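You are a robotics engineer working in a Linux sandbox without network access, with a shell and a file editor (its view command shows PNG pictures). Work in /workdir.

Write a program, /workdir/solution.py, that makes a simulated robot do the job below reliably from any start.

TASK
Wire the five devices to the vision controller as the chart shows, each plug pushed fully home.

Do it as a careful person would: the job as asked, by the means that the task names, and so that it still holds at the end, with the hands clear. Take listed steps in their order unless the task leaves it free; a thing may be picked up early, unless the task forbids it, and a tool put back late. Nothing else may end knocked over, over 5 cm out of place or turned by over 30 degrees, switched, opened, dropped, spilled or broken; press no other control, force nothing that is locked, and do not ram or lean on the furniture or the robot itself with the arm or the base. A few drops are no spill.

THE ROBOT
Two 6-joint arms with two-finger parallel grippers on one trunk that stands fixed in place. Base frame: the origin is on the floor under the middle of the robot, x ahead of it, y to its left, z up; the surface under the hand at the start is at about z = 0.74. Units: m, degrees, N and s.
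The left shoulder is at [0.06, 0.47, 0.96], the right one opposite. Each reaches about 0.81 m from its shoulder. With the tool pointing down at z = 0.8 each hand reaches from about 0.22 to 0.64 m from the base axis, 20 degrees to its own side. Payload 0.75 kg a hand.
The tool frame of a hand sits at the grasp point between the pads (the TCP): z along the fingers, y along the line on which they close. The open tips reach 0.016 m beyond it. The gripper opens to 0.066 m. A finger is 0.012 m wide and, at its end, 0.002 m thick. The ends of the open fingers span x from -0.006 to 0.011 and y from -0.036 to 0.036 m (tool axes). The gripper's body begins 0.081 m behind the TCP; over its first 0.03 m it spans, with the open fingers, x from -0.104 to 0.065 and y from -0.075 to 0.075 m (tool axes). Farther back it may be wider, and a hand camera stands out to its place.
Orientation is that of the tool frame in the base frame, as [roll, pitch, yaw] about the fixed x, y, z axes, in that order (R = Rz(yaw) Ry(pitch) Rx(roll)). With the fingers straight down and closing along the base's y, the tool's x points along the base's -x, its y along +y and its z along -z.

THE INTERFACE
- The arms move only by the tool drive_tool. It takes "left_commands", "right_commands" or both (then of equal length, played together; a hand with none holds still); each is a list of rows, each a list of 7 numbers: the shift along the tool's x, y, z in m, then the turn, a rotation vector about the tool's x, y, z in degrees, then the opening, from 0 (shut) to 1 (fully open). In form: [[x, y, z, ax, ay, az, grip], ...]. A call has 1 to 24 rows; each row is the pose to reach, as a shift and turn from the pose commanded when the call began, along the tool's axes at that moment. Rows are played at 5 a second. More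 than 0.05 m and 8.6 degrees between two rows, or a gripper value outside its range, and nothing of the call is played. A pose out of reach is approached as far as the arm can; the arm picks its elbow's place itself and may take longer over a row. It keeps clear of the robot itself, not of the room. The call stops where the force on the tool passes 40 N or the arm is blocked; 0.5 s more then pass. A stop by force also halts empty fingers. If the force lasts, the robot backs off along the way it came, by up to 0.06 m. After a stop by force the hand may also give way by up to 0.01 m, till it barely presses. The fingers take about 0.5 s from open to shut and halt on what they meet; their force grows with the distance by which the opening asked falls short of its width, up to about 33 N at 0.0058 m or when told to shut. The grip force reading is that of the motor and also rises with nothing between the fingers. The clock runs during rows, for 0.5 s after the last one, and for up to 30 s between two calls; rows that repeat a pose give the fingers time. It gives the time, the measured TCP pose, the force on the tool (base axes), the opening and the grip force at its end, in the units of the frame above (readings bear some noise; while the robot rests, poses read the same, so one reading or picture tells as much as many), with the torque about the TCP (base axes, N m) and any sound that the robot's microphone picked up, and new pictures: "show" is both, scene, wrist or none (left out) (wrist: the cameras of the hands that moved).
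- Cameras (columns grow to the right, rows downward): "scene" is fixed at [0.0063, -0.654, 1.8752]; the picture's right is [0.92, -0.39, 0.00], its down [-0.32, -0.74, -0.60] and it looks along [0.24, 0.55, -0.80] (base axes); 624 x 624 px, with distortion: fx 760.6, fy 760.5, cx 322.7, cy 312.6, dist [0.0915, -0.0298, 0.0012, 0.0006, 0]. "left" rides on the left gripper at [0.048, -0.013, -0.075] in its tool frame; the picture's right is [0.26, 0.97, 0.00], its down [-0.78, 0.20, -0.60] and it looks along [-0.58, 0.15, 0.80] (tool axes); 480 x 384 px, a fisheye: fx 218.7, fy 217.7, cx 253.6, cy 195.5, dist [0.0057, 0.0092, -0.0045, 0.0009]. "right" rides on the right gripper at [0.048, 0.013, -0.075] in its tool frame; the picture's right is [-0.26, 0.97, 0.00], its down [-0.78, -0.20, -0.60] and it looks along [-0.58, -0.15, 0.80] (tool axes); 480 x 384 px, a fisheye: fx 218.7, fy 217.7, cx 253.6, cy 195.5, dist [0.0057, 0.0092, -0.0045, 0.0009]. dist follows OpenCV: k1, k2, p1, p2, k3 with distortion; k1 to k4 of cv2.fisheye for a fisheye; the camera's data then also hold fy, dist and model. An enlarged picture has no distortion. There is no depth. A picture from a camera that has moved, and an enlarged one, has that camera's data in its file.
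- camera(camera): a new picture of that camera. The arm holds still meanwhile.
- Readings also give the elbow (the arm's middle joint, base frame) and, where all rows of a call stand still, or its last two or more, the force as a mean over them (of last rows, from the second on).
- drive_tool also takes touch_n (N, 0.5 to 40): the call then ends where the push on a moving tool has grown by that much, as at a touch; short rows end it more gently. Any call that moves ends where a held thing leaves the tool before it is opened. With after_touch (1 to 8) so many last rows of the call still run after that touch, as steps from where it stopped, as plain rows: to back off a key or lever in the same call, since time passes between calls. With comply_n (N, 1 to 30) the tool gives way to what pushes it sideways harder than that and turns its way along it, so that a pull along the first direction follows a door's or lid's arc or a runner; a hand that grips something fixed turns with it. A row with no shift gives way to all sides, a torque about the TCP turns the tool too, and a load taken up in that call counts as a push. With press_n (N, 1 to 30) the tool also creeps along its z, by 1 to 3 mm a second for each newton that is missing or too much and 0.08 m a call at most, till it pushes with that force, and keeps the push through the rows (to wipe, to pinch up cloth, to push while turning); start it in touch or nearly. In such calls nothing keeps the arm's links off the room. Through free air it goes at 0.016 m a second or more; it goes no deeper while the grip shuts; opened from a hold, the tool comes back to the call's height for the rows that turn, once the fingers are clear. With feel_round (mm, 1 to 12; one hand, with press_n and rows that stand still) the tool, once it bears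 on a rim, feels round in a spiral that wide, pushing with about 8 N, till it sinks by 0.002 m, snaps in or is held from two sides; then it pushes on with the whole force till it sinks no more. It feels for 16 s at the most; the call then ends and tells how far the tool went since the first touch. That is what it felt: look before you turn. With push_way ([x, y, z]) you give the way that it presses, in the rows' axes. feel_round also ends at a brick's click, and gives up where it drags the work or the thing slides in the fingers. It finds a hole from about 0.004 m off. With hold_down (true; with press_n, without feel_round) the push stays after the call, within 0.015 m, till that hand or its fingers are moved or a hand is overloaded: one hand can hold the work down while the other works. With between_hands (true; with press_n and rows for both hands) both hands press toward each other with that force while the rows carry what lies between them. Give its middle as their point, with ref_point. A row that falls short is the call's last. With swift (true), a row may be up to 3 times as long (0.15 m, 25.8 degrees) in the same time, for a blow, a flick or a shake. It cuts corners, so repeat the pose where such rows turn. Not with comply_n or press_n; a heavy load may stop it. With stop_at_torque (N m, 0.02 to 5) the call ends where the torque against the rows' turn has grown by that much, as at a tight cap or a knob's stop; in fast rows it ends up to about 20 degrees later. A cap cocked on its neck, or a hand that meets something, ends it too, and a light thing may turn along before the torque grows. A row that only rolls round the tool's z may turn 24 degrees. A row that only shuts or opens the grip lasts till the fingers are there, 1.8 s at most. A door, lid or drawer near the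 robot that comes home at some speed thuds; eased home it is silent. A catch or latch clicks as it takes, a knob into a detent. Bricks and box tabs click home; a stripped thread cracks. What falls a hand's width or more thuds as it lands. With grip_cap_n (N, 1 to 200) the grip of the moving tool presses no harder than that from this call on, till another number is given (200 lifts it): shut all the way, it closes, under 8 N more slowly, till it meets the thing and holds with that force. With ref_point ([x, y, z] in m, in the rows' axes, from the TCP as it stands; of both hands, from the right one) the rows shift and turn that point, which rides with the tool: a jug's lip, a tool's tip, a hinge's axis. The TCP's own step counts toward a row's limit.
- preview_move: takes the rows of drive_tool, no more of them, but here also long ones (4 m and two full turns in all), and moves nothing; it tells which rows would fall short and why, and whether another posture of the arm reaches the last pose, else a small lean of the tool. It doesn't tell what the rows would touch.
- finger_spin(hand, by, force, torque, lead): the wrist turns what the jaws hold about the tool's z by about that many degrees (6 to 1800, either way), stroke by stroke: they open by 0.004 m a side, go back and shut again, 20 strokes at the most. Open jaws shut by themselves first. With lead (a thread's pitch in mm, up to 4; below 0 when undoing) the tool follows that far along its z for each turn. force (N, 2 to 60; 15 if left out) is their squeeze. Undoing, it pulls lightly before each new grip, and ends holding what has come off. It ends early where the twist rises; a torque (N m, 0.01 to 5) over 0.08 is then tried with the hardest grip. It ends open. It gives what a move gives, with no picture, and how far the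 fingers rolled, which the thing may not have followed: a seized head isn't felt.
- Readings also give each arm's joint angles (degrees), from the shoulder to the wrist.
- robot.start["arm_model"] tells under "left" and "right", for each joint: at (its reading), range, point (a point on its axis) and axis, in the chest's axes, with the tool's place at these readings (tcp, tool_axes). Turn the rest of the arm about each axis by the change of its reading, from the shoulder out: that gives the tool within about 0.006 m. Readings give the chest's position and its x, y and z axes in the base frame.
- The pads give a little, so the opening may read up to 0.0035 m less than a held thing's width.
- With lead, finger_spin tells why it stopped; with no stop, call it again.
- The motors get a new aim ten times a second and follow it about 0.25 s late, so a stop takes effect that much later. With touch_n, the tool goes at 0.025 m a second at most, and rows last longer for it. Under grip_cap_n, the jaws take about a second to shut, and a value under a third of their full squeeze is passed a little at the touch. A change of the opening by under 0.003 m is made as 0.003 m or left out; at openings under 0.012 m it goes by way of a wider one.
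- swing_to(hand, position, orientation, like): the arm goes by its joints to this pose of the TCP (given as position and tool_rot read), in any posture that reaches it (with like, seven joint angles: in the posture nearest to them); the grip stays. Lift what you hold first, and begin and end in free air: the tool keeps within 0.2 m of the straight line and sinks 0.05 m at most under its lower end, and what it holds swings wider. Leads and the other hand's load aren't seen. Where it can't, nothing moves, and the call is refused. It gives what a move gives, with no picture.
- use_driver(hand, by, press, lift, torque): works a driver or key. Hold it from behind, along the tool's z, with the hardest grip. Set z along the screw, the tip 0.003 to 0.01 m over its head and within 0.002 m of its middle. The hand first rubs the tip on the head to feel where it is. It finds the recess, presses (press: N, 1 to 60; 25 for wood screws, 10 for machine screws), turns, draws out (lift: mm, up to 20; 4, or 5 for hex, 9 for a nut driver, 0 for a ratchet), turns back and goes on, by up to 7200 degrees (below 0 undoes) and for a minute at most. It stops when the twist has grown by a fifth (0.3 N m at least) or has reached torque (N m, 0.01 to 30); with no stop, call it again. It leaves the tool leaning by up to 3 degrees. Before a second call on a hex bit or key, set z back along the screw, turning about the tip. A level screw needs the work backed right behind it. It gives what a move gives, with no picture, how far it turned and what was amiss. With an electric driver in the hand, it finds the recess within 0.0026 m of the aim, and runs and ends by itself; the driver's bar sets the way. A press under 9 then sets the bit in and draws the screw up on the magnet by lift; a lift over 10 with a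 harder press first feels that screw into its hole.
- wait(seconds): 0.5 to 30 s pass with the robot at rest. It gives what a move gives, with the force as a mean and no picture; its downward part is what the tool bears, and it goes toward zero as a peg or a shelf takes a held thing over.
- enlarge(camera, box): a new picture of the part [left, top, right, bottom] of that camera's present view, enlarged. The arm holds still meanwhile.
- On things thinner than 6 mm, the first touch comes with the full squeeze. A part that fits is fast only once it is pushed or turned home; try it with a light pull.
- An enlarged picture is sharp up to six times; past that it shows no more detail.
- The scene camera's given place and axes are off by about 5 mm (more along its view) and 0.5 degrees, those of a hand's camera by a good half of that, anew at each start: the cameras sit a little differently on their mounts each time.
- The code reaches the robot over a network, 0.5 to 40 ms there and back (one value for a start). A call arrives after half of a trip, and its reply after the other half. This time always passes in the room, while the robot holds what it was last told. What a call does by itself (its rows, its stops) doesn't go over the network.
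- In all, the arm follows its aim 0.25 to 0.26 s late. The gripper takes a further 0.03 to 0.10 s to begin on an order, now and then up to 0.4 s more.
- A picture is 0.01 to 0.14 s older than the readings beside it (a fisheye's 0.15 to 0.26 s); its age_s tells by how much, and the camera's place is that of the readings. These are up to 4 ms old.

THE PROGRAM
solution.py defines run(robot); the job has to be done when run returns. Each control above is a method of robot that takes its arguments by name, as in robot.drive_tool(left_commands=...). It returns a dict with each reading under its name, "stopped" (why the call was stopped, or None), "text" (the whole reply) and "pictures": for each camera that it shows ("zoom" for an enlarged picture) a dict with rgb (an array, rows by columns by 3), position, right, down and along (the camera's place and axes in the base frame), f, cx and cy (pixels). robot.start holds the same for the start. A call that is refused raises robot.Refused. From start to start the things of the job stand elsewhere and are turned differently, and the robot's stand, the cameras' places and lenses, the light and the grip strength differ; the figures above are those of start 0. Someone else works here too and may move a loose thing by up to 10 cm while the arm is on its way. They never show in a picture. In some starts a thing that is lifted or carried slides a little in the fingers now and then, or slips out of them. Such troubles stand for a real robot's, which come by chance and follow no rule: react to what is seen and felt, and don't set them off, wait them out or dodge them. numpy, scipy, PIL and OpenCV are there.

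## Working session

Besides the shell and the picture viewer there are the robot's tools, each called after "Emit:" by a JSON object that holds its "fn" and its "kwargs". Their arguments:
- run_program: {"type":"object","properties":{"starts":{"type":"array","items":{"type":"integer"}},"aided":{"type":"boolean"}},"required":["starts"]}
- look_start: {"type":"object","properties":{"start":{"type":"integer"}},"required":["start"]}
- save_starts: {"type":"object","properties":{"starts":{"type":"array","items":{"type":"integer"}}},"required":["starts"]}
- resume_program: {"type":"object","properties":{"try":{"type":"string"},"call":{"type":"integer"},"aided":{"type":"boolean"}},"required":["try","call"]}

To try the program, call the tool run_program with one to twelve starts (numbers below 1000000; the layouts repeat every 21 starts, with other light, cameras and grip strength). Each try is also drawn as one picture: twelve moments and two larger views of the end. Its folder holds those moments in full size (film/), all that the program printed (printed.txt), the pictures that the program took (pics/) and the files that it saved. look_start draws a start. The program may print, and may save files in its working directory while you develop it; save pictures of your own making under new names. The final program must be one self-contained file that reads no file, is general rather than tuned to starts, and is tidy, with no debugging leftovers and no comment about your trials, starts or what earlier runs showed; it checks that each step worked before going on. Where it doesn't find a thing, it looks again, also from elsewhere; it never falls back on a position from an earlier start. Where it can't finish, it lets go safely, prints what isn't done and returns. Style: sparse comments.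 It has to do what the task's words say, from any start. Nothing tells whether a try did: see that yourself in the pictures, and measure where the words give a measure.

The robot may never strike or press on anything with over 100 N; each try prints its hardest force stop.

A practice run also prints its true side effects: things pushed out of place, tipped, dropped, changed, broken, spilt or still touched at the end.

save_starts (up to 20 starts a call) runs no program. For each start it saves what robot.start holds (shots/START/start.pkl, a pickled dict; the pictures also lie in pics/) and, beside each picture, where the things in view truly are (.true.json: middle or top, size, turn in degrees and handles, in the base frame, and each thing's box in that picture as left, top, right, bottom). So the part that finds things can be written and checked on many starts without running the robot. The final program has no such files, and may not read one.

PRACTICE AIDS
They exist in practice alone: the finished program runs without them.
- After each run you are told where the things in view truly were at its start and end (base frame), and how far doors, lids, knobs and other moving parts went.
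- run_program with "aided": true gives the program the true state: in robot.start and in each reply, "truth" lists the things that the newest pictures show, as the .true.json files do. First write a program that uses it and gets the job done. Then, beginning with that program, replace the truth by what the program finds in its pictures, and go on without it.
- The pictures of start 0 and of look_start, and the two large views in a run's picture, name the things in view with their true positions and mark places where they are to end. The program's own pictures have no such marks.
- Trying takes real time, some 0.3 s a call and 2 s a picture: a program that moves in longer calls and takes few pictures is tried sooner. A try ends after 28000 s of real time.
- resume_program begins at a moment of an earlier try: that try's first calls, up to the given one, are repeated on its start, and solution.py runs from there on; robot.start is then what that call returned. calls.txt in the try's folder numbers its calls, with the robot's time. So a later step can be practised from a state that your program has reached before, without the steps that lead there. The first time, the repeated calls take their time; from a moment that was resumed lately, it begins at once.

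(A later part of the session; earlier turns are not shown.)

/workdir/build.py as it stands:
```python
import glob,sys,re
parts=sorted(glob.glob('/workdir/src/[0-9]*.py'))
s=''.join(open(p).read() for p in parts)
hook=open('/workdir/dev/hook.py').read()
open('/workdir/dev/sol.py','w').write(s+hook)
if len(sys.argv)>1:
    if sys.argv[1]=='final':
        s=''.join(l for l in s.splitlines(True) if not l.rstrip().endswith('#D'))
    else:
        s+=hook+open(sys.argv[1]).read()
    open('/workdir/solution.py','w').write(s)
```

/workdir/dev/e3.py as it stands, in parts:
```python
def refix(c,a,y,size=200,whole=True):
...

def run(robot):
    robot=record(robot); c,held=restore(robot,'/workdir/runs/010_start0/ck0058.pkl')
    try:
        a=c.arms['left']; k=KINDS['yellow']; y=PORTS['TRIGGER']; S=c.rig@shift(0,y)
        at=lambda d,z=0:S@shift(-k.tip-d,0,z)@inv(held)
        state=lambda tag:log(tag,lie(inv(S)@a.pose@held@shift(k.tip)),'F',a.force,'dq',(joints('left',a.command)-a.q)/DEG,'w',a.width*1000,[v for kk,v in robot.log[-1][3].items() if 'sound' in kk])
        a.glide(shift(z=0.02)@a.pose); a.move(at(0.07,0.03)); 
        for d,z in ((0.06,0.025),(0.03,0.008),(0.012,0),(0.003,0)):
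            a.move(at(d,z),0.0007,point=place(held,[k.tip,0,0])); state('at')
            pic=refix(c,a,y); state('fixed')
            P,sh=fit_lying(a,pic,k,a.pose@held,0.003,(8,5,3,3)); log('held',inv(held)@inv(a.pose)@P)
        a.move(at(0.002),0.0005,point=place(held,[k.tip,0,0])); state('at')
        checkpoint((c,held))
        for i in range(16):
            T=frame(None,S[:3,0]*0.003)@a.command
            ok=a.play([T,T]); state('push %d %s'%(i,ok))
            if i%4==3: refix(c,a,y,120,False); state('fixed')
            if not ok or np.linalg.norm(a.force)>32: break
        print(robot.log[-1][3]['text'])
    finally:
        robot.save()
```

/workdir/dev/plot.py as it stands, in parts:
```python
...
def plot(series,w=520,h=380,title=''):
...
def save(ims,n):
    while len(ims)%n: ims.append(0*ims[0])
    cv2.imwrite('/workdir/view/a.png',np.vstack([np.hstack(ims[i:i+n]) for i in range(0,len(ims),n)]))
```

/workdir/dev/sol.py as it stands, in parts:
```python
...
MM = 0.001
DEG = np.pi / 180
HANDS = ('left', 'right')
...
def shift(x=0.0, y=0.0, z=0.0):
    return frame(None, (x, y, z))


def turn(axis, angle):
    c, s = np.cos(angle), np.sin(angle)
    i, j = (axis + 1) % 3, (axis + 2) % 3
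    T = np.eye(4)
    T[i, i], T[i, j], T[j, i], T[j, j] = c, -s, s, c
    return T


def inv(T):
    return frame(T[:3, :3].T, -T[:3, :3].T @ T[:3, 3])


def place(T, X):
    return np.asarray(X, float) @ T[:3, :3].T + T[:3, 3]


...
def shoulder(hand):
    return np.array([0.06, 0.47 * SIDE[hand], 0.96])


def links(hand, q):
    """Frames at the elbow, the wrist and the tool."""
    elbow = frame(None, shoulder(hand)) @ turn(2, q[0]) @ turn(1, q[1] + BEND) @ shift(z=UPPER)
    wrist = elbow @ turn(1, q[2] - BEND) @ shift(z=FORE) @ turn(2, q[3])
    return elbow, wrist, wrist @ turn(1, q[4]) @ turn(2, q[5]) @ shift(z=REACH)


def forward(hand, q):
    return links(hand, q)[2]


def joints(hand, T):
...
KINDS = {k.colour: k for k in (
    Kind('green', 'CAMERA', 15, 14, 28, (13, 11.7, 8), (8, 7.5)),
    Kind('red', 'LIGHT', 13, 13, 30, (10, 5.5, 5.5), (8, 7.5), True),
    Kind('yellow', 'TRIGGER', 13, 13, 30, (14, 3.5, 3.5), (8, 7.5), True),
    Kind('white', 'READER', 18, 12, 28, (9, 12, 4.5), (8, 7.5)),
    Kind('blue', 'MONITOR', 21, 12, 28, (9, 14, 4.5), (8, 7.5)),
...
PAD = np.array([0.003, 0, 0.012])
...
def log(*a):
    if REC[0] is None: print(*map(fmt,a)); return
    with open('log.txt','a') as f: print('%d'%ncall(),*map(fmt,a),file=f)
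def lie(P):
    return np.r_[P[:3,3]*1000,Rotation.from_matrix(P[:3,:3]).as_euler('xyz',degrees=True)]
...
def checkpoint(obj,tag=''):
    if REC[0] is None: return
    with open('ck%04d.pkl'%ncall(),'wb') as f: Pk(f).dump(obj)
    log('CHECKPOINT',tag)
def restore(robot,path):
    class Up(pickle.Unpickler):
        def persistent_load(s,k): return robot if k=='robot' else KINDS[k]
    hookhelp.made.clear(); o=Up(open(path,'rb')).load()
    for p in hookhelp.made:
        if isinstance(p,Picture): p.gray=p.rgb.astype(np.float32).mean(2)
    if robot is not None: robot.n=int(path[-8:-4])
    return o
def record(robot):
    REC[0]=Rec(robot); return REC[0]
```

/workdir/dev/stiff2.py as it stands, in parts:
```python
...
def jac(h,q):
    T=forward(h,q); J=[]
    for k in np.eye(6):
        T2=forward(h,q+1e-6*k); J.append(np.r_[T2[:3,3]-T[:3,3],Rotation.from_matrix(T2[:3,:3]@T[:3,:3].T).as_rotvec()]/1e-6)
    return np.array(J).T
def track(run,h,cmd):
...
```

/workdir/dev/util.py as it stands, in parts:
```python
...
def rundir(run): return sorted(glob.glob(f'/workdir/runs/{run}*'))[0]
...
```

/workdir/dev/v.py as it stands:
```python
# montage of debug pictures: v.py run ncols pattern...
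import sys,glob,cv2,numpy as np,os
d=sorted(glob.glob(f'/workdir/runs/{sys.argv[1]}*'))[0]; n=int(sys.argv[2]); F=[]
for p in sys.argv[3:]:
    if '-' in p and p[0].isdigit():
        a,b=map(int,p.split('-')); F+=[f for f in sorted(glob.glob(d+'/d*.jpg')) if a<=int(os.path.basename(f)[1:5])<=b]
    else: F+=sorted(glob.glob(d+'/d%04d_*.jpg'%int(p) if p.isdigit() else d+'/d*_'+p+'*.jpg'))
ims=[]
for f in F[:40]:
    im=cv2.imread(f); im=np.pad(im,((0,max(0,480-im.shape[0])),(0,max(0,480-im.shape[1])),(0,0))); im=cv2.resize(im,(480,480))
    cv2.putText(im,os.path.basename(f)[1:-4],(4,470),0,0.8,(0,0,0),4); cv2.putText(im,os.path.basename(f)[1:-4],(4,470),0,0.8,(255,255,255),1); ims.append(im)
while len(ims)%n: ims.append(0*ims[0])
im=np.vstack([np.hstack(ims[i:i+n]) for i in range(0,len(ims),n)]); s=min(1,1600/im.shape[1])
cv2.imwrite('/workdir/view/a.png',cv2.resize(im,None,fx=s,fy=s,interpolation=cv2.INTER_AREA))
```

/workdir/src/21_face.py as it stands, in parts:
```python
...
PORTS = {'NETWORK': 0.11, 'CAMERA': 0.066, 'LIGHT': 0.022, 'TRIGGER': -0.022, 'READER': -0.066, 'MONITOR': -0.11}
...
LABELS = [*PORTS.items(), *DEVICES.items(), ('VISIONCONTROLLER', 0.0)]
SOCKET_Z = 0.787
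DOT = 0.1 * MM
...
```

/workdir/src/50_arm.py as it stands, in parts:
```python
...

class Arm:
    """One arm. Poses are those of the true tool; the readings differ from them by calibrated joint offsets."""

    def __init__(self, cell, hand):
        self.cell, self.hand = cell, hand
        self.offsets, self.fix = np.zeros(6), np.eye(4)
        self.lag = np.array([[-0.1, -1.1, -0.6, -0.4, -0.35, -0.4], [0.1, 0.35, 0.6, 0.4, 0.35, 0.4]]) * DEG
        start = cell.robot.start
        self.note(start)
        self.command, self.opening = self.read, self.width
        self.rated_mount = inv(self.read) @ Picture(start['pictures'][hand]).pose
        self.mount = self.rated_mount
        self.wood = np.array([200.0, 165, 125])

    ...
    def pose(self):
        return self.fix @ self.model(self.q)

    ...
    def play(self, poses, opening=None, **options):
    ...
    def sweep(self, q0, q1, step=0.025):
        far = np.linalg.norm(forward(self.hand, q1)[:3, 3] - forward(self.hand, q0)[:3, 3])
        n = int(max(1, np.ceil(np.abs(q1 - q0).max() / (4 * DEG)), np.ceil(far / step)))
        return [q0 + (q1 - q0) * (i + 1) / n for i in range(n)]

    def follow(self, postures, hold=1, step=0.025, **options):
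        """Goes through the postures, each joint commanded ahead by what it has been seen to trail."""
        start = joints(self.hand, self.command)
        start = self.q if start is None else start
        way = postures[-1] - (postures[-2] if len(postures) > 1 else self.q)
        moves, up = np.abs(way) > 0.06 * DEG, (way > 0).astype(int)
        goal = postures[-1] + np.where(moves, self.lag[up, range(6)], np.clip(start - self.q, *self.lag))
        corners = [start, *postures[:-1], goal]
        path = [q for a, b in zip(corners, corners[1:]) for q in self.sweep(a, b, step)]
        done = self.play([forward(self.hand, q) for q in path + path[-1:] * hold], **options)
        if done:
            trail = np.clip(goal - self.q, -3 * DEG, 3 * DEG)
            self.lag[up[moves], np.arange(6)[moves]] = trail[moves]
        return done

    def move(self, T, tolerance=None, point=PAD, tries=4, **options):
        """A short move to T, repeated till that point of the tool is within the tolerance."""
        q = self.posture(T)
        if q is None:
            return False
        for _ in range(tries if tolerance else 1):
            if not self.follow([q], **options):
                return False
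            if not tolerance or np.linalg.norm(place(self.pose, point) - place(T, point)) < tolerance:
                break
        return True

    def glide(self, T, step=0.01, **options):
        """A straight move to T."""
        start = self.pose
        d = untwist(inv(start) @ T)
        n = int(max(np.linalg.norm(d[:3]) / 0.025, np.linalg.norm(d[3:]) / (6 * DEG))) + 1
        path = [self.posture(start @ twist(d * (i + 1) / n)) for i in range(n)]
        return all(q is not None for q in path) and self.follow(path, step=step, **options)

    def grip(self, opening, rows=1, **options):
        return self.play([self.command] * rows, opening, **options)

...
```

View /workdir/view/a.png

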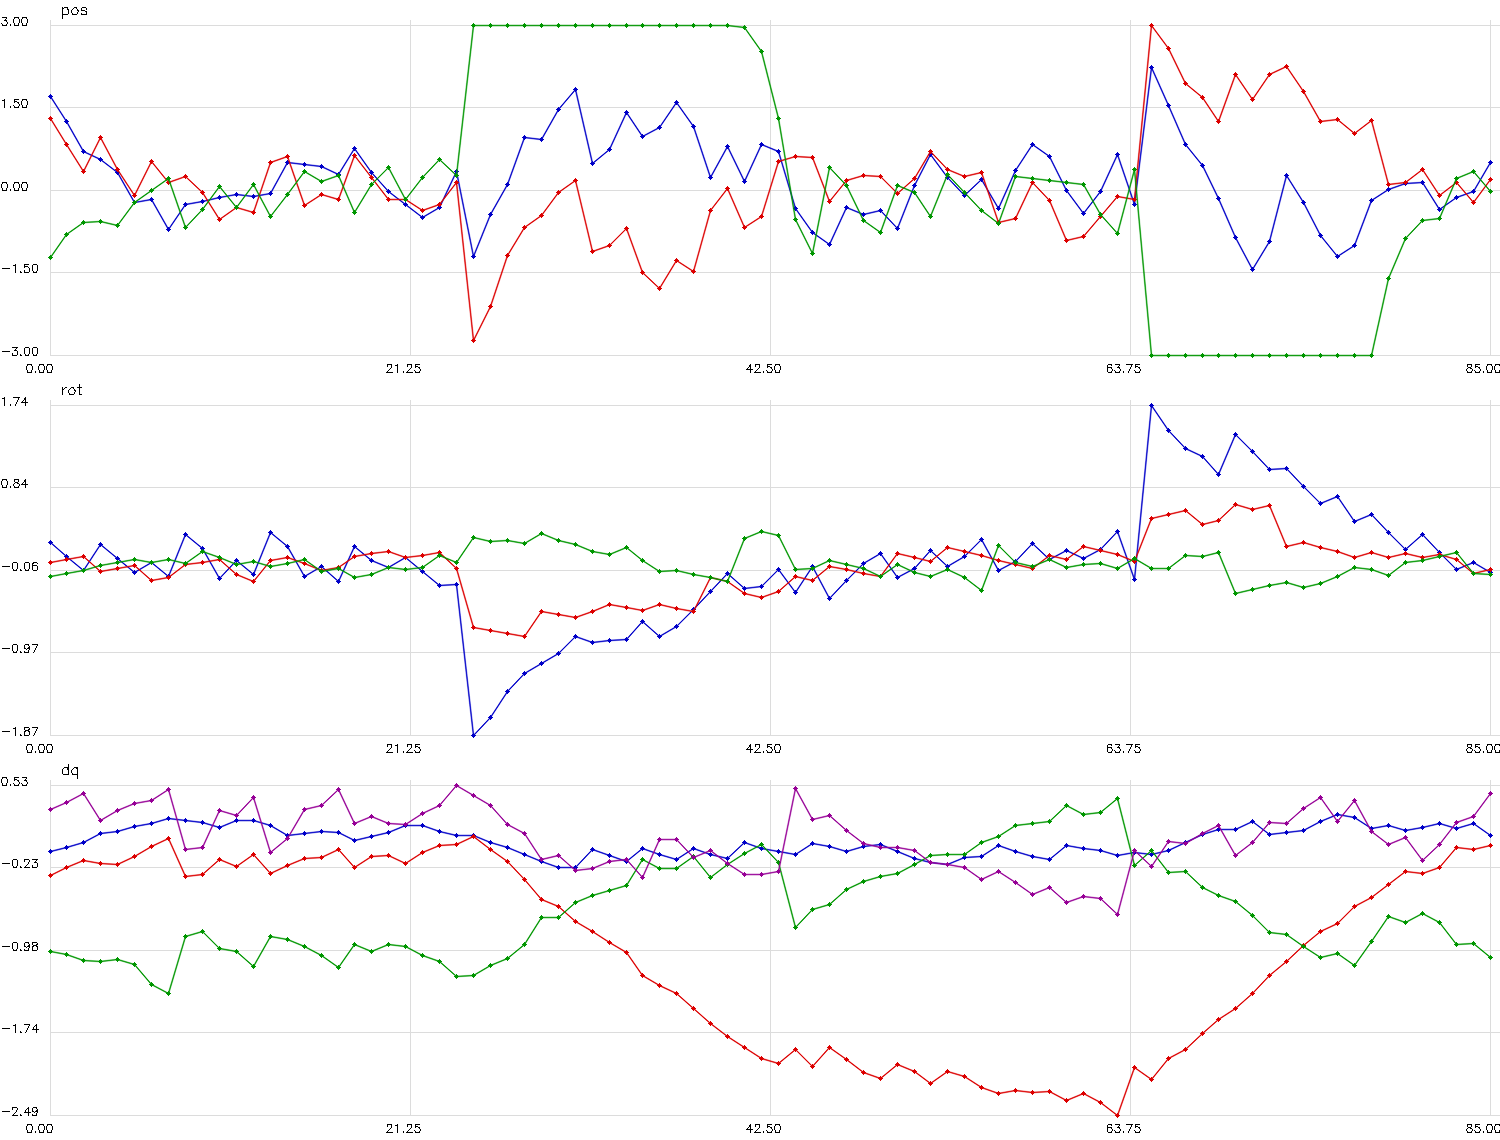

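```bash
cd /workdir/dev; cat > lagfit.py <<'EOF'
from stiff2 import *; from plot import *
def torques(h,q):
    e,w,t=links(h,q); s=shoulder(h)
    ms=[(0.8,s+0.75*(e[:3,3]-s)),(1.1,0.5*(e[:3,3]+w[:3,3])),(1.1,place(t,[-0.01,0,-0.12]))]
    ay=turn(2,q[0])[:3,1]
    ax=[(np.array([0,0,1.]),s,0),(ay,s,0),(ay,e[:3,3],1),(w[:3,2],w[:3,3],2),(w[:3,1],w[:3,3],2),(t[:3,2],w[:3,3],2)]
    return np.array([sum(a@np.cross(r-p,[0,0,-9.81*m]) for m,r in ms[k:]) for a,p,k in ax])
R=[]
for run in ['009_start%d'%i for i in range(4)]+['010']:
    for h in HANDS:
        D,_=track(run,h,None)
        for p,d in zip(D,D[1:]): R.append((run+h,d[1],d[2]-d[1],d[1]-p[1],torques(h,d[1])))
Q,L,W,T=(np.array([r[k] for r in R]) for k in range(1,5)); N=np.array([r[0] for r in R])
ims=[]
for j in range(6):
    ims.append(plot([(T[m,j] if j else Q[m,1],L[m,j]/DEG,0) for m in (W[:,j]>3*DEG,W[:,j]<-3*DEG)],title='j%d'%j))
    for s in(1,-1):
        m=(s*W[:,j]>3*DEG); p=np.polyfit(T[m,j]+1e-9*Q[m,0],L[m,j]/DEG,1); r=L[:,j]/DEG-np.polyval(p,T[:,j]+1e-9*Q[:,0])
        print(j,s,np.round(p,3),r[m].std().round(2),np.array([np.median(r[m&(N==n)]) for n in sorted(set(N)) if (m&(N==n)).any()]))
save(ims,3)
EOF
python3 lagfit.py 2>&1 | grep -v Warn
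```

```text
0 1 [-32985770.43         0.12] 0.14 [-0.08  0.04  0.03 -0.11 -0.04  0.07  0.01  0.05  0.04]
0 -1 [-55371251.12        -0.11] 0.13 [ 0.06 -0.05  0.03 -0.01 -0.07  0.05  0.01  0.06  0.12]
1 1 [-0.04  0.12] 0.15 [ 0.05 -0.07 -0.04 -0.01 -0.02  0.03 -0.02 -0.04  0.09]
1 -1 [-0.17 -0.24] 0.12 [-0.04  0.06  0.03 -0.02 -0.04  0.11 -0.03  0.   -0.03]
2 1 [-0.07  0.26] 0.19 [-0.08 -0.01 -0.06 -0.   -0.04  0.03  0.04  0.   -0.14]
2 -1 [-0.05 -0.6 ] 0.28 [ 0.01 -0.07 -0.03  0.06  0.02 -0.02  0.    0.01 -0.09]
3 1 [-0.46  0.15] 0.26 [-0.06  0.08 -0.03  0.04 -0.08  0.    0.08  0.07 -0.22]
3 -1 [-0.47 -0.16] 0.27 [-0.13  0.06  0.09 -0.21  0.01  0.03  0.07 -0.07  0.08]
4 1 [-0.28  0.17] 0.23 [ 0.27 -0.02 -0.09  0.02  0.15 -0.16 -0.09 -0.02  0.06]
4 -1 [-0.14 -0.2 ] 0.19 [ 0.03  0.05  0.05 -0.07  0.09 -0.04 -0.11  0.09 -0.11]
5 1 [-2.3  0.2] 0.34 [ 0.25  0.   -0.03 -0.01 -0.13  0.05  0.01  0.02 -0.24]
5 -1 [-3.87 -0.19] 0.31 [ 0.09 -0.22  0.12 -0.16 -0.05  0.    0.02  0.07  0.02]
```

View /workdir/view/a.png

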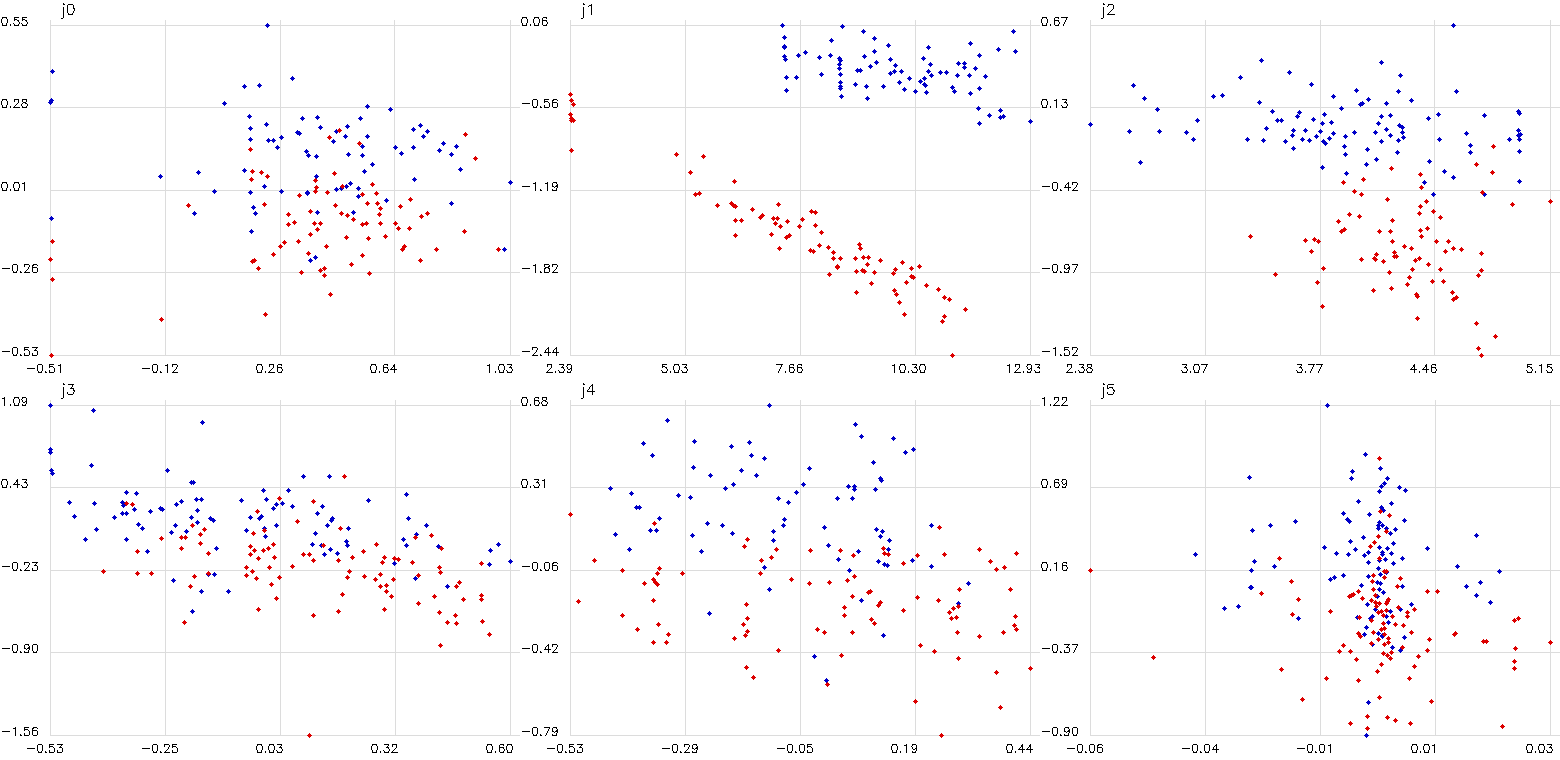

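```bash
cd /workdir/dev; cat > lagfit2.py <<'EOF'
from stiff2 import *
from scipy.optimize import least_squares
R=[]
for run in ['009_start%d'%i for i in range(4)]+['010']:
    for h in HANDS:
        D,_=track(run,h,None)
        for p,d in zip(D,D[1:]):
            if np.abs(d[1]-p[1]).min()>1*DEG: R.append((h,d[1],d[2]-d[1],np.sign(d[1]-p[1]),jac(h,d[1])))
D=[d for d in pickle.load(open(rundir('012')+'/D.pkl','rb')) if d[0]=='ramp']
for i in [*range(8,25,4),*range(45,65,4),82,85]: R.append(('left',D[i][2],D[i][1]-D[i][2],np.array([1,1,-1,1,1,1])*(-1 if 25<=i<65 else 1),jac('left',D[i][2])))
print(len(R))
def load(h,q,m):
    e,w,t=links(h,q); s=shoulder(h); ay=turn(2,q[0])[:3,1]; c=place(t,[m[2],0,-m[3]]); W=w[:3,3]; E=e[:3,3]
    g=np.array([0,0,-1.]); hand=np.cross(c-W,g)
    el=ay@(hand+m[1]*np.cross(W-E,g)); sh=el+m[0]*ay@np.cross(E-s,g)
    return np.array([0,sh,el,hand@w[:3,2],hand@w[:3,1],0])
def res(x,show=False):
    out=[]
    for h,q,l,s,J in R:
        t=load(h,q,x[:4]); f=x[4:10]; a=np.r_[0,x[10:14],0]; b=np.r_[0,x[14:18],0]
        e=J@(l-(-a*t+s*(f+b*abs(t)))*DEG); out.append(e/np.repeat([0.0005,0.2*DEG],3))
    out=np.array(out)
    if show: print('std',out.std(0)*np.repeat([.5,.2],3),'mad',1.48*np.median(abs(out),0)*np.repeat([.5,.2],3))
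    return np.r_[out.ravel(),(x[:4]-[2.5,1.5,0,0.12])/[1,1,.02,.03]]
x=least_squares(res,np.r_[2.5,1.5,0,0.12,np.full(6,.15),np.full(8,.5)],loss='soft_l1').x
np.set_printoptions(precision=3); print(x[:4],x[4:10],x[10:14],x[14:18]); res(x,True)
print(np.mean([abs(load(r[0],r[1],x)) for r in R],0))
EOF
python3 lagfit2.py
```

```text
184
[ 1.854  1.206 -0.004  0.106] [0.106 0.121 0.312 0.099 0.173 0.161] [1.552 1.299 4.885 2.772] [ 0.971  0.167 -0.376 -1.697]
std [0.734 0.714 0.677 0.136 0.146 0.158] mad [0.652 0.678 0.599 0.153 0.168 0.175]
[0.    0.632 0.309 0.023 0.018 0.   ]
```

```bash
cd /workdir/dev; sed -i 's/b=np.r_\[0,x\[14:18\],0\]/b=np.r_[0,x[14:16],0,0,0]/; s/c=place(t,\[m\[2\],0,-m\[3\]\])/c=place(t,[0,0,-m[3]])/' lagfit2.py; python3 lagfit2.py
cd ..; python3 - <<'EOF'
s=open('/workdir/src/50_arm.py').read()
a=s.index('class Arm:')
s=s[:a]+'''STIFFNESS = np.array([60.0, 265, 280, 75, 190, 30])


def jacobian(hand, q, point):
    """How a point of the tool moves with each joint."""
    return np.array([place(forward(hand, q + k * 1e-6), point) - place(forward(hand, q), point) for k in np.eye(6)]).T / 1e-6


def trail(hand, q, way):
    """How far the joints rest behind their command after going that way: sag, and friction that grows with the load."""
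    elbow, wrist, tool = links(hand, q)
    outward = turn(2, q[0])[:3, 0]
    moment = np.cross(place(tool, [0, 0, -0.106]) - wrist[:3, 3], [0, 0, -1])
    at_elbow = moment @ elbow[:3, 1] + 1.2 * (wrist - elbow)[:3, 3] @ outward
    at_shoulder = at_elbow + 1.85 * (elbow[:3, 3] - shoulder(hand)) @ outward
    load = np.array([0, at_shoulder, at_elbow, moment @ wrist[:3, 2], moment @ wrist[:3, 1], 0])
    friction = np.array([0.106, 0.121, 0.312, 0.095, 0.15, 0.16]) + np.abs(load) * [0, 0.97, 0.17, 0, 0, 0]
    return (way * friction - load * [0, 1.55, 1.3, 4.9, 2.8, 0]) * DEG


'''+s[a:]
s=s.replace('''        self.lag = np.array([[-0.1, -1.1, -0.6, -0.4, -0.35, -0.4], [0.1, 0.35, 0.6, 0.4, 0.35, 0.4]]) * DEG
''','''        self.bias = np.zeros(6)
''')
a=s.index('    def follow('); b=s.index('    def move(')
s=s[:a]+'''    def follow(self, postures, hold=1, step=0.025, force=None, **options):
        """Goes through the postures, commanded ahead by what the joints trail and by what a push bends them."""
        start = joints(self.hand, self.command)
        corners, last = [self.q if start is None else start], self.q
        for q in postures:
            self.bias = self.bias * np.exp(-np.abs(q - last).max() / (20 * DEG))
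            corners.append(q + self.bias + trail(self.hand, q, np.clip((q - last) / (0.03 * DEG), -1, 1)))
            last = q
        if force is not None:
            corners[-1] += force @ jacobian(self.hand, last, PAD) / STIFFNESS
        path = [q for a, b in zip(corners, corners[1:]) for q in self.sweep(a, b, step)]
        done = self.play([forward(self.hand, q) for q in path + path[-1:] * hold], **options)
        if done and force is None and np.linalg.norm((self.read - forward(self.hand, last))[:3, 3]) < 3 * MM:
            self.bias = np.clip(self.bias + 0.6 * (last - self.q), -0.6 * DEG, 0.6 * DEG)
        return done

'''+s[b:]
open('/workdir/src/50_arm.py','w').write(s)
s=open('/workdir/src/21_face.py').read()
s=s.replace('SOCKET_Z = 0.787','SOCKET_Z = 0.783')
open('/workdir/src/21_face.py','w').write(s)
s=open('/workdir/dev/e3.py').read()
s=s[:s.index('def run')]
open('/workdir/dev/e5.py','w').write(s+'''def run(robot):
    robot=record(robot); c,held=restore(robot,'/workdir/runs/010_start0/ck0058.pkl')
    try:
        a=c.arms['left']; a.bias=np.zeros(6); k=KINDS['yellow']; y=PORTS['TRIGGER']; S=c.rig@shift(0,y)
        at=lambda d,z=0:S@shift(-k.tip-d,0,z)@inv(held)
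        tip=lambda:lie(inv(S)@a.pose@held@shift(k.tip))
        state=lambda tag:log(tag,tip(),'F',a.force,'dq',(joints('left',a.command)-a.q)/DEG,'w',a.width*1000,[(kk,v) for kk,v in robot.log[-1][3].items() if 'sound' in kk or 'hear' in kk])
        a.glide(shift(z=0.02)@a.pose); a.move(at(0.07,0.03)); state('far')
        for d,z in ((0.03,0.005),(0.013,0),(0.007,0),(0.003,0)):
            a.move(at(d,z)); state('at')
            if d in(0.03,0.013,0.003): pic=refix(c,a,y,150,False); state('fixed')
        checkpoint((c,held))
        for d in (0.0,-0.003,-0.006):
            a.move(at(d),force=np.zeros(3)); state('in')
        for F in (2,4,6,9,12,15,18,21,24,27):
            x=tip()[0]*MM
            if x<0.002 and F>6: break
            ok=a.move(at(-x-0.002),force=S[:3,0]*F,step=0.01); state('push %d %s'%(F,ok)); log(repr(robot.log[-1][3]['text'][-160:]))
            if not ok: break
        refix(c,a,y,120,False); state('fixed')
        a.move(a.pose,force=np.zeros(3),step=0.01); state('relax'); refix(c,a,y,120,False); state('fixed')
        checkpoint((c,held))
        a.grip(k.width+0.01,rows=2); state('open');  refix(c,a,y,120,False)
        a.glide(shift(-0.01,0,0.04)@a.pose,opening=0.03); refix(c,a,y,120,False)
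    finally:
        robot.save()
''')
EOF
python3 build.py dev/e5.py
```

```text
184
[ 1.848  1.217 -0.     0.106] [0.106 0.122 0.305 0.092 0.145 0.159] [1.552 1.301 5.003 2.94 ] [0.971 0.188 0.5   0.5  ]
std [0.733 0.72  0.68  0.137 0.146 0.157] mad [0.658 0.656 0.603 0.147 0.162 0.178]
[0.    0.632 0.309 0.022 0.017 0.   ]
```

Emit:
{"fn": "resume_program", "kwargs": {"try": "010_start0", "call": 58}}

```text
start 0: the program ran to its end; ended at 123 s after 27 calls; force stops 0; side effects: none; picture: runs/013_start0/film.png
truly, at the start (base frame, m): green lead middle [0.24, -0.104, 0.743]; green plug middle [0.185, 0.074, 0.747], turned 11.0 degrees; green plug middle [0.229, 0.07, 0.747], turned 11.0 degrees; red lead middle [0.327, -0.289, 0.743]; red plug middle [0.373, -0.124, 0.746], turned -23.0 degrees; red plug middle [0.407, -0.151, 0.746], turned -23.0 degrees; yellow lead middle [0.264, 0.194, 0.743]; yellow plug middle [0.291, 0.037, 0.746], turned -170.0 degrees; yellow plug middle [0.33, 0.057, 0.746], turned -170.0 degrees; white lead middle [0.38, 0.204, 0.743]; white plug middle [0.381, 0.065, 0.746], turned -143.0 degrees; white plug middle [0.407, 0.1, 0.746], turned -143.0 degrees; blue lead middle [0.353, 0.351, 0.743]; blue plug middle [0.305, 0.197, 0.746], turned 170.0 degrees; blue plug middle [0.348, 0.201, 0.746], turned 170.0 degrees
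truly, at the end (base frame, m): green lead middle [0.24, -0.104, 0.743]; green plug middle [0.185, 0.074, 0.747], turned 11.0 degrees; green plug middle [0.229, 0.07, 0.747], turned 11.0 degrees; red lead middle [0.327, -0.289, 0.743]; red plug middle [0.373, -0.124, 0.746], turned -23.0 degrees; red plug middle [0.407, -0.151, 0.746], turned -23.0 degrees; yellow lead middle [0.328, 0.081, 0.755]; yellow plug middle [0.306, -0.082, 0.747], turned -167.0 degrees; yellow plug middle [0.503, 0.028, 0.782], turned -90.0 degrees; white lead middle [0.38, 0.204, 0.743]; white plug middle [0.381, 0.065, 0.746], turned -143.0 degrees; white plug middle [0.407, 0.1, 0.746], turned -143.0 degrees; blue lead middle [0.353, 0.351, 0.743]; blue plug middle [0.305, 0.197, 0.746], turned 170.0 degrees; blue plug middle [0.348, 0.201, 0.746], turned 170.0 degrees; wiring chart middle [0.771, 0.071, 0.903], turned -92.0 degrees
```

```bash
cd /workdir; cat runs/013_start0/log.txt; python3 dev/v.py 013 4 face
```

```text
61 far [-70.1 0.1 29.9 0.1 0.1 -0.2] F [-4.2 7.0 1.6] dq [-0.1 -0.3 -0.8 0.4 0.1 -0.5] w 11.5 []
62 at [-27.9 1.7 4.0 -0.0 0.0 0.2] F [-3.4 4.3 2.5] dq [-0.2 -0.5 -0.7 0.1 -0.1 0.0] w 11.5 []
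63 face 3 [1.4 -0.8 -1.1 -0.0 0.2 0.2] [1.6 1.6 1.1 0.6 0.6 0.4]
63 fixed [-30.3 3.1 3.3 0.2 0.1 0.4] F [-3.4 4.3 2.5] dq [-0.1 -0.4 -0.9 0.1 -0.1 0.3] w 11.5 []
64 at [-13.1 0.6 -0.8 0.1 -0.2 0.1] F [-5.2 7.9 1.7] dq [0.0 -0.5 -0.9 -0.3 0.2 0.5] w 11.5 []
65 face 5 [-1.5 -0.4 0.4 -0.2 0.0 -0.1] [1.4 1.3 0.5 0.6 0.6 0.3]
65 fixed [-12.7 -0.6 -0.9 0.1 -0.4 0.3] F [-5.2 7.9 1.7] dq [0.1 -0.5 -1.0 -0.3 0.2 0.6] w 11.5 []
66 at [-7.8 -0.6 -0.0 -0.1 0.2 -0.2] F [-5.9 7.3 2.4] dq [0.0 -0.4 -1.0 0.3 0.3 -0.0] w 11.5 []
67 at [-4.4 -1.1 0.1 0.2 0.1 -0.2] F [-6.3 6.8 2.3] dq [0.2 -0.5 -0.7 0.4 -0.1 -0.2] w 11.5 []
68 face 5 [0.0 -0.9 -0.9 -0.1 0.0 -0.0] [1.1 1.0 0.5 0.5 0.5 0.3]
68 fixed [-5.7 -1.1 -0.5 0.2 0.0 -0.1] F [-6.3 6.8 2.3] dq [0.2 -0.4 -0.9 0.3 -0.0 0.0] w 11.5 []
68 CHECKPOINT 
69 in [0.5 0.6 0.2 -0.1 0.1 0.1] F [-0.5 2.4 1.5] dq [-0.0 -0.4 -0.8 0.4 -0.0 -0.2] w 11.5 []
70 in [1.4 0.1 0.2 -0.1 -0.1 0.0] F [-6.5 7.6 1.0] dq [0.2 -0.1 -1.5 0.2 0.3 0.3] w 11.5 []
71 in [2.9 -0.2 0.2 -0.1 0.0 0.2] F [-9.6 8.9 2.8] dq [0.4 -0.1 -1.5 0.0 0.1 0.7] w 11.5 []
72 push 2 True [3.6 -0.2 -0.0 -0.1 -0.1 0.1] F [-4.6 1.7 2.4] dq [1.1 -0.3 -1.2 0.2 0.0 0.4] w 11.5 []
72 "llow a turn about the tool's z of: [240.0, -100.0]\nchest position: [-0.0, 0.0001, 0.9599]\nchest axes: [[1.0, 0.0, 0.0001], [0.0, 1.0, 0.0], [-0.0001, 0.0, 1.0]]"
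73 push 4 True [4.6 -0.2 0.0 0.0 0.0 0.2] F [-11.1 7.7 2.7] dq [1.9 -0.5 -1.0 0.5 -0.2 0.3] w 11.5 []
73 "llow a turn about the tool's z of: [240.0, -100.0]\nchest position: [-0.0, 0.0001, 0.9599]\nchest axes: [[1.0, 0.0, 0.0002], [0.0, 1.0, 0.0], [-0.0002, 0.0, 1.0]]"
74 push 6 True [7.2 -0.0 0.2 -0.0 -0.1 -0.3] F [-11.5 6.0 1.4] dq [2.5 -0.5 -1.2 0.8 -0.1 -0.3] w 11.5 []
74 "llow a turn about the tool's z of: [240.0, -100.0]\nchest position: [-0.0, 0.0001, 0.9599]\nchest axes: [[1.0, 0.0, 0.0001], [0.0, 1.0, 0.0], [-0.0001, 0.0, 1.0]]"
75 push 9 True [8.6 -0.3 0.1 0.1 0.0 -0.0] F [-16.6 8.6 1.9] dq [3.9 -0.7 -1.1 1.1 -0.4 -0.0] w 11.5 []
75 "w a turn about the tool's z of: [240.0, -110.0]\nchest position: [-0.0001, 0.0001, 0.9599]\nchest axes: [[1.0, 0.0, 0.0003], [0.0, 1.0, 0.0], [-0.0003, 0.0, 1.0]]"
76 push 12 True [9.4 -0.7 -0.1 -0.1 0.0 0.2] F [-16.7 4.6 2.9] dq [5.2 -0.7 -1.4 1.4 -0.6 0.4] w 11.5 []
76 "w a turn about the tool's z of: [240.0, -110.0]\nchest position: [-0.0002, 0.0001, 0.9599]\nchest axes: [[1.0, 0.0, 0.0003], [0.0, 1.0, 0.0], [-0.0003, 0.0, 1.0]]"
77 push 15 True [13.9 -0.4 0.1 -0.1 -0.2 -0.3] F [-18.8 4.0 -1.7] dq [6.1 -1.0 -1.1 1.7 -0.1 -0.4] w 11.5 [('heard', 'snap')]
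77 "he tool's z of: [240.0, -110.0]\nchest position: [-0.0001, 0.0, 0.9599]\nchest axes: [[1.0, 0.0, 0.0002], [0.0, 1.0, 0.0001], [-0.0002, -0.0001, 1.0]]\nheard: snap"
78 push 18 False [13.7 0.1 -0.1 0.2 0.2 0.0] F [-2.4 2.6 2.3] dq [0.0 0.0 0.0 0.0 0.0 0.0] w 11.5 []
78 '0.0001], [-0.0001, 1.0, 0.0], [-0.0001, 0.0, 1.0]]\nstops so far: 1\nstopped in row 3 (left hand): the arm was blocked; the commanded pose is now the measured one'
79 face 6 [-0.8 1.4 0.5 0.3 0.1 0.1] [0.3 0.6 0.3 0.3 0.1 0.1]
79 fixed [14.3 -0.1 0.0 0.3 0.5 0.1] F [-2.4 2.6 2.3] dq [0.0 0.0 -0.1 -0.1 0.1 0.2] w 11.5 []
80 relax [14.4 -0.5 0.5 0.2 0.7 0.2] F [1.5 -3.3 -7.3] dq [-0.0 -1.4 -0.2 0.5 -0.3 -0.3] w 11.5 []
81 face 6 [-0.2 0.2 0.5 0.1 0.1 0.0] [0.3 0.6 0.3 0.3 0.1 0.1]
81 fixed [14.4 -0.1 -0.0 0.2 0.7 0.3] F [1.5 -3.3 -7.3] dq [0.0 -1.4 -0.5 0.4 -0.2 -0.1] w 11.5 []
81 CHECKPOINT 
82 open [15.1 -0.2 0.4 0.3 0.6 0.3] F [0.7 -2.3 0.0] dq [-0.0 -1.5 -0.2 0.4 -0.3 -0.2] w 22.7 []
83 face 9 [-0.0 -0.0 -0.2 -0.0 0.0 -0.0] [0.2 0.4 0.2 0.2 0.1 0.1]
85 face 17 [0.5 -0.5 -0.5 0.0 -0.1 -0.0] [0.2 0.1 0.1 0.1 0.1 0.0]
```

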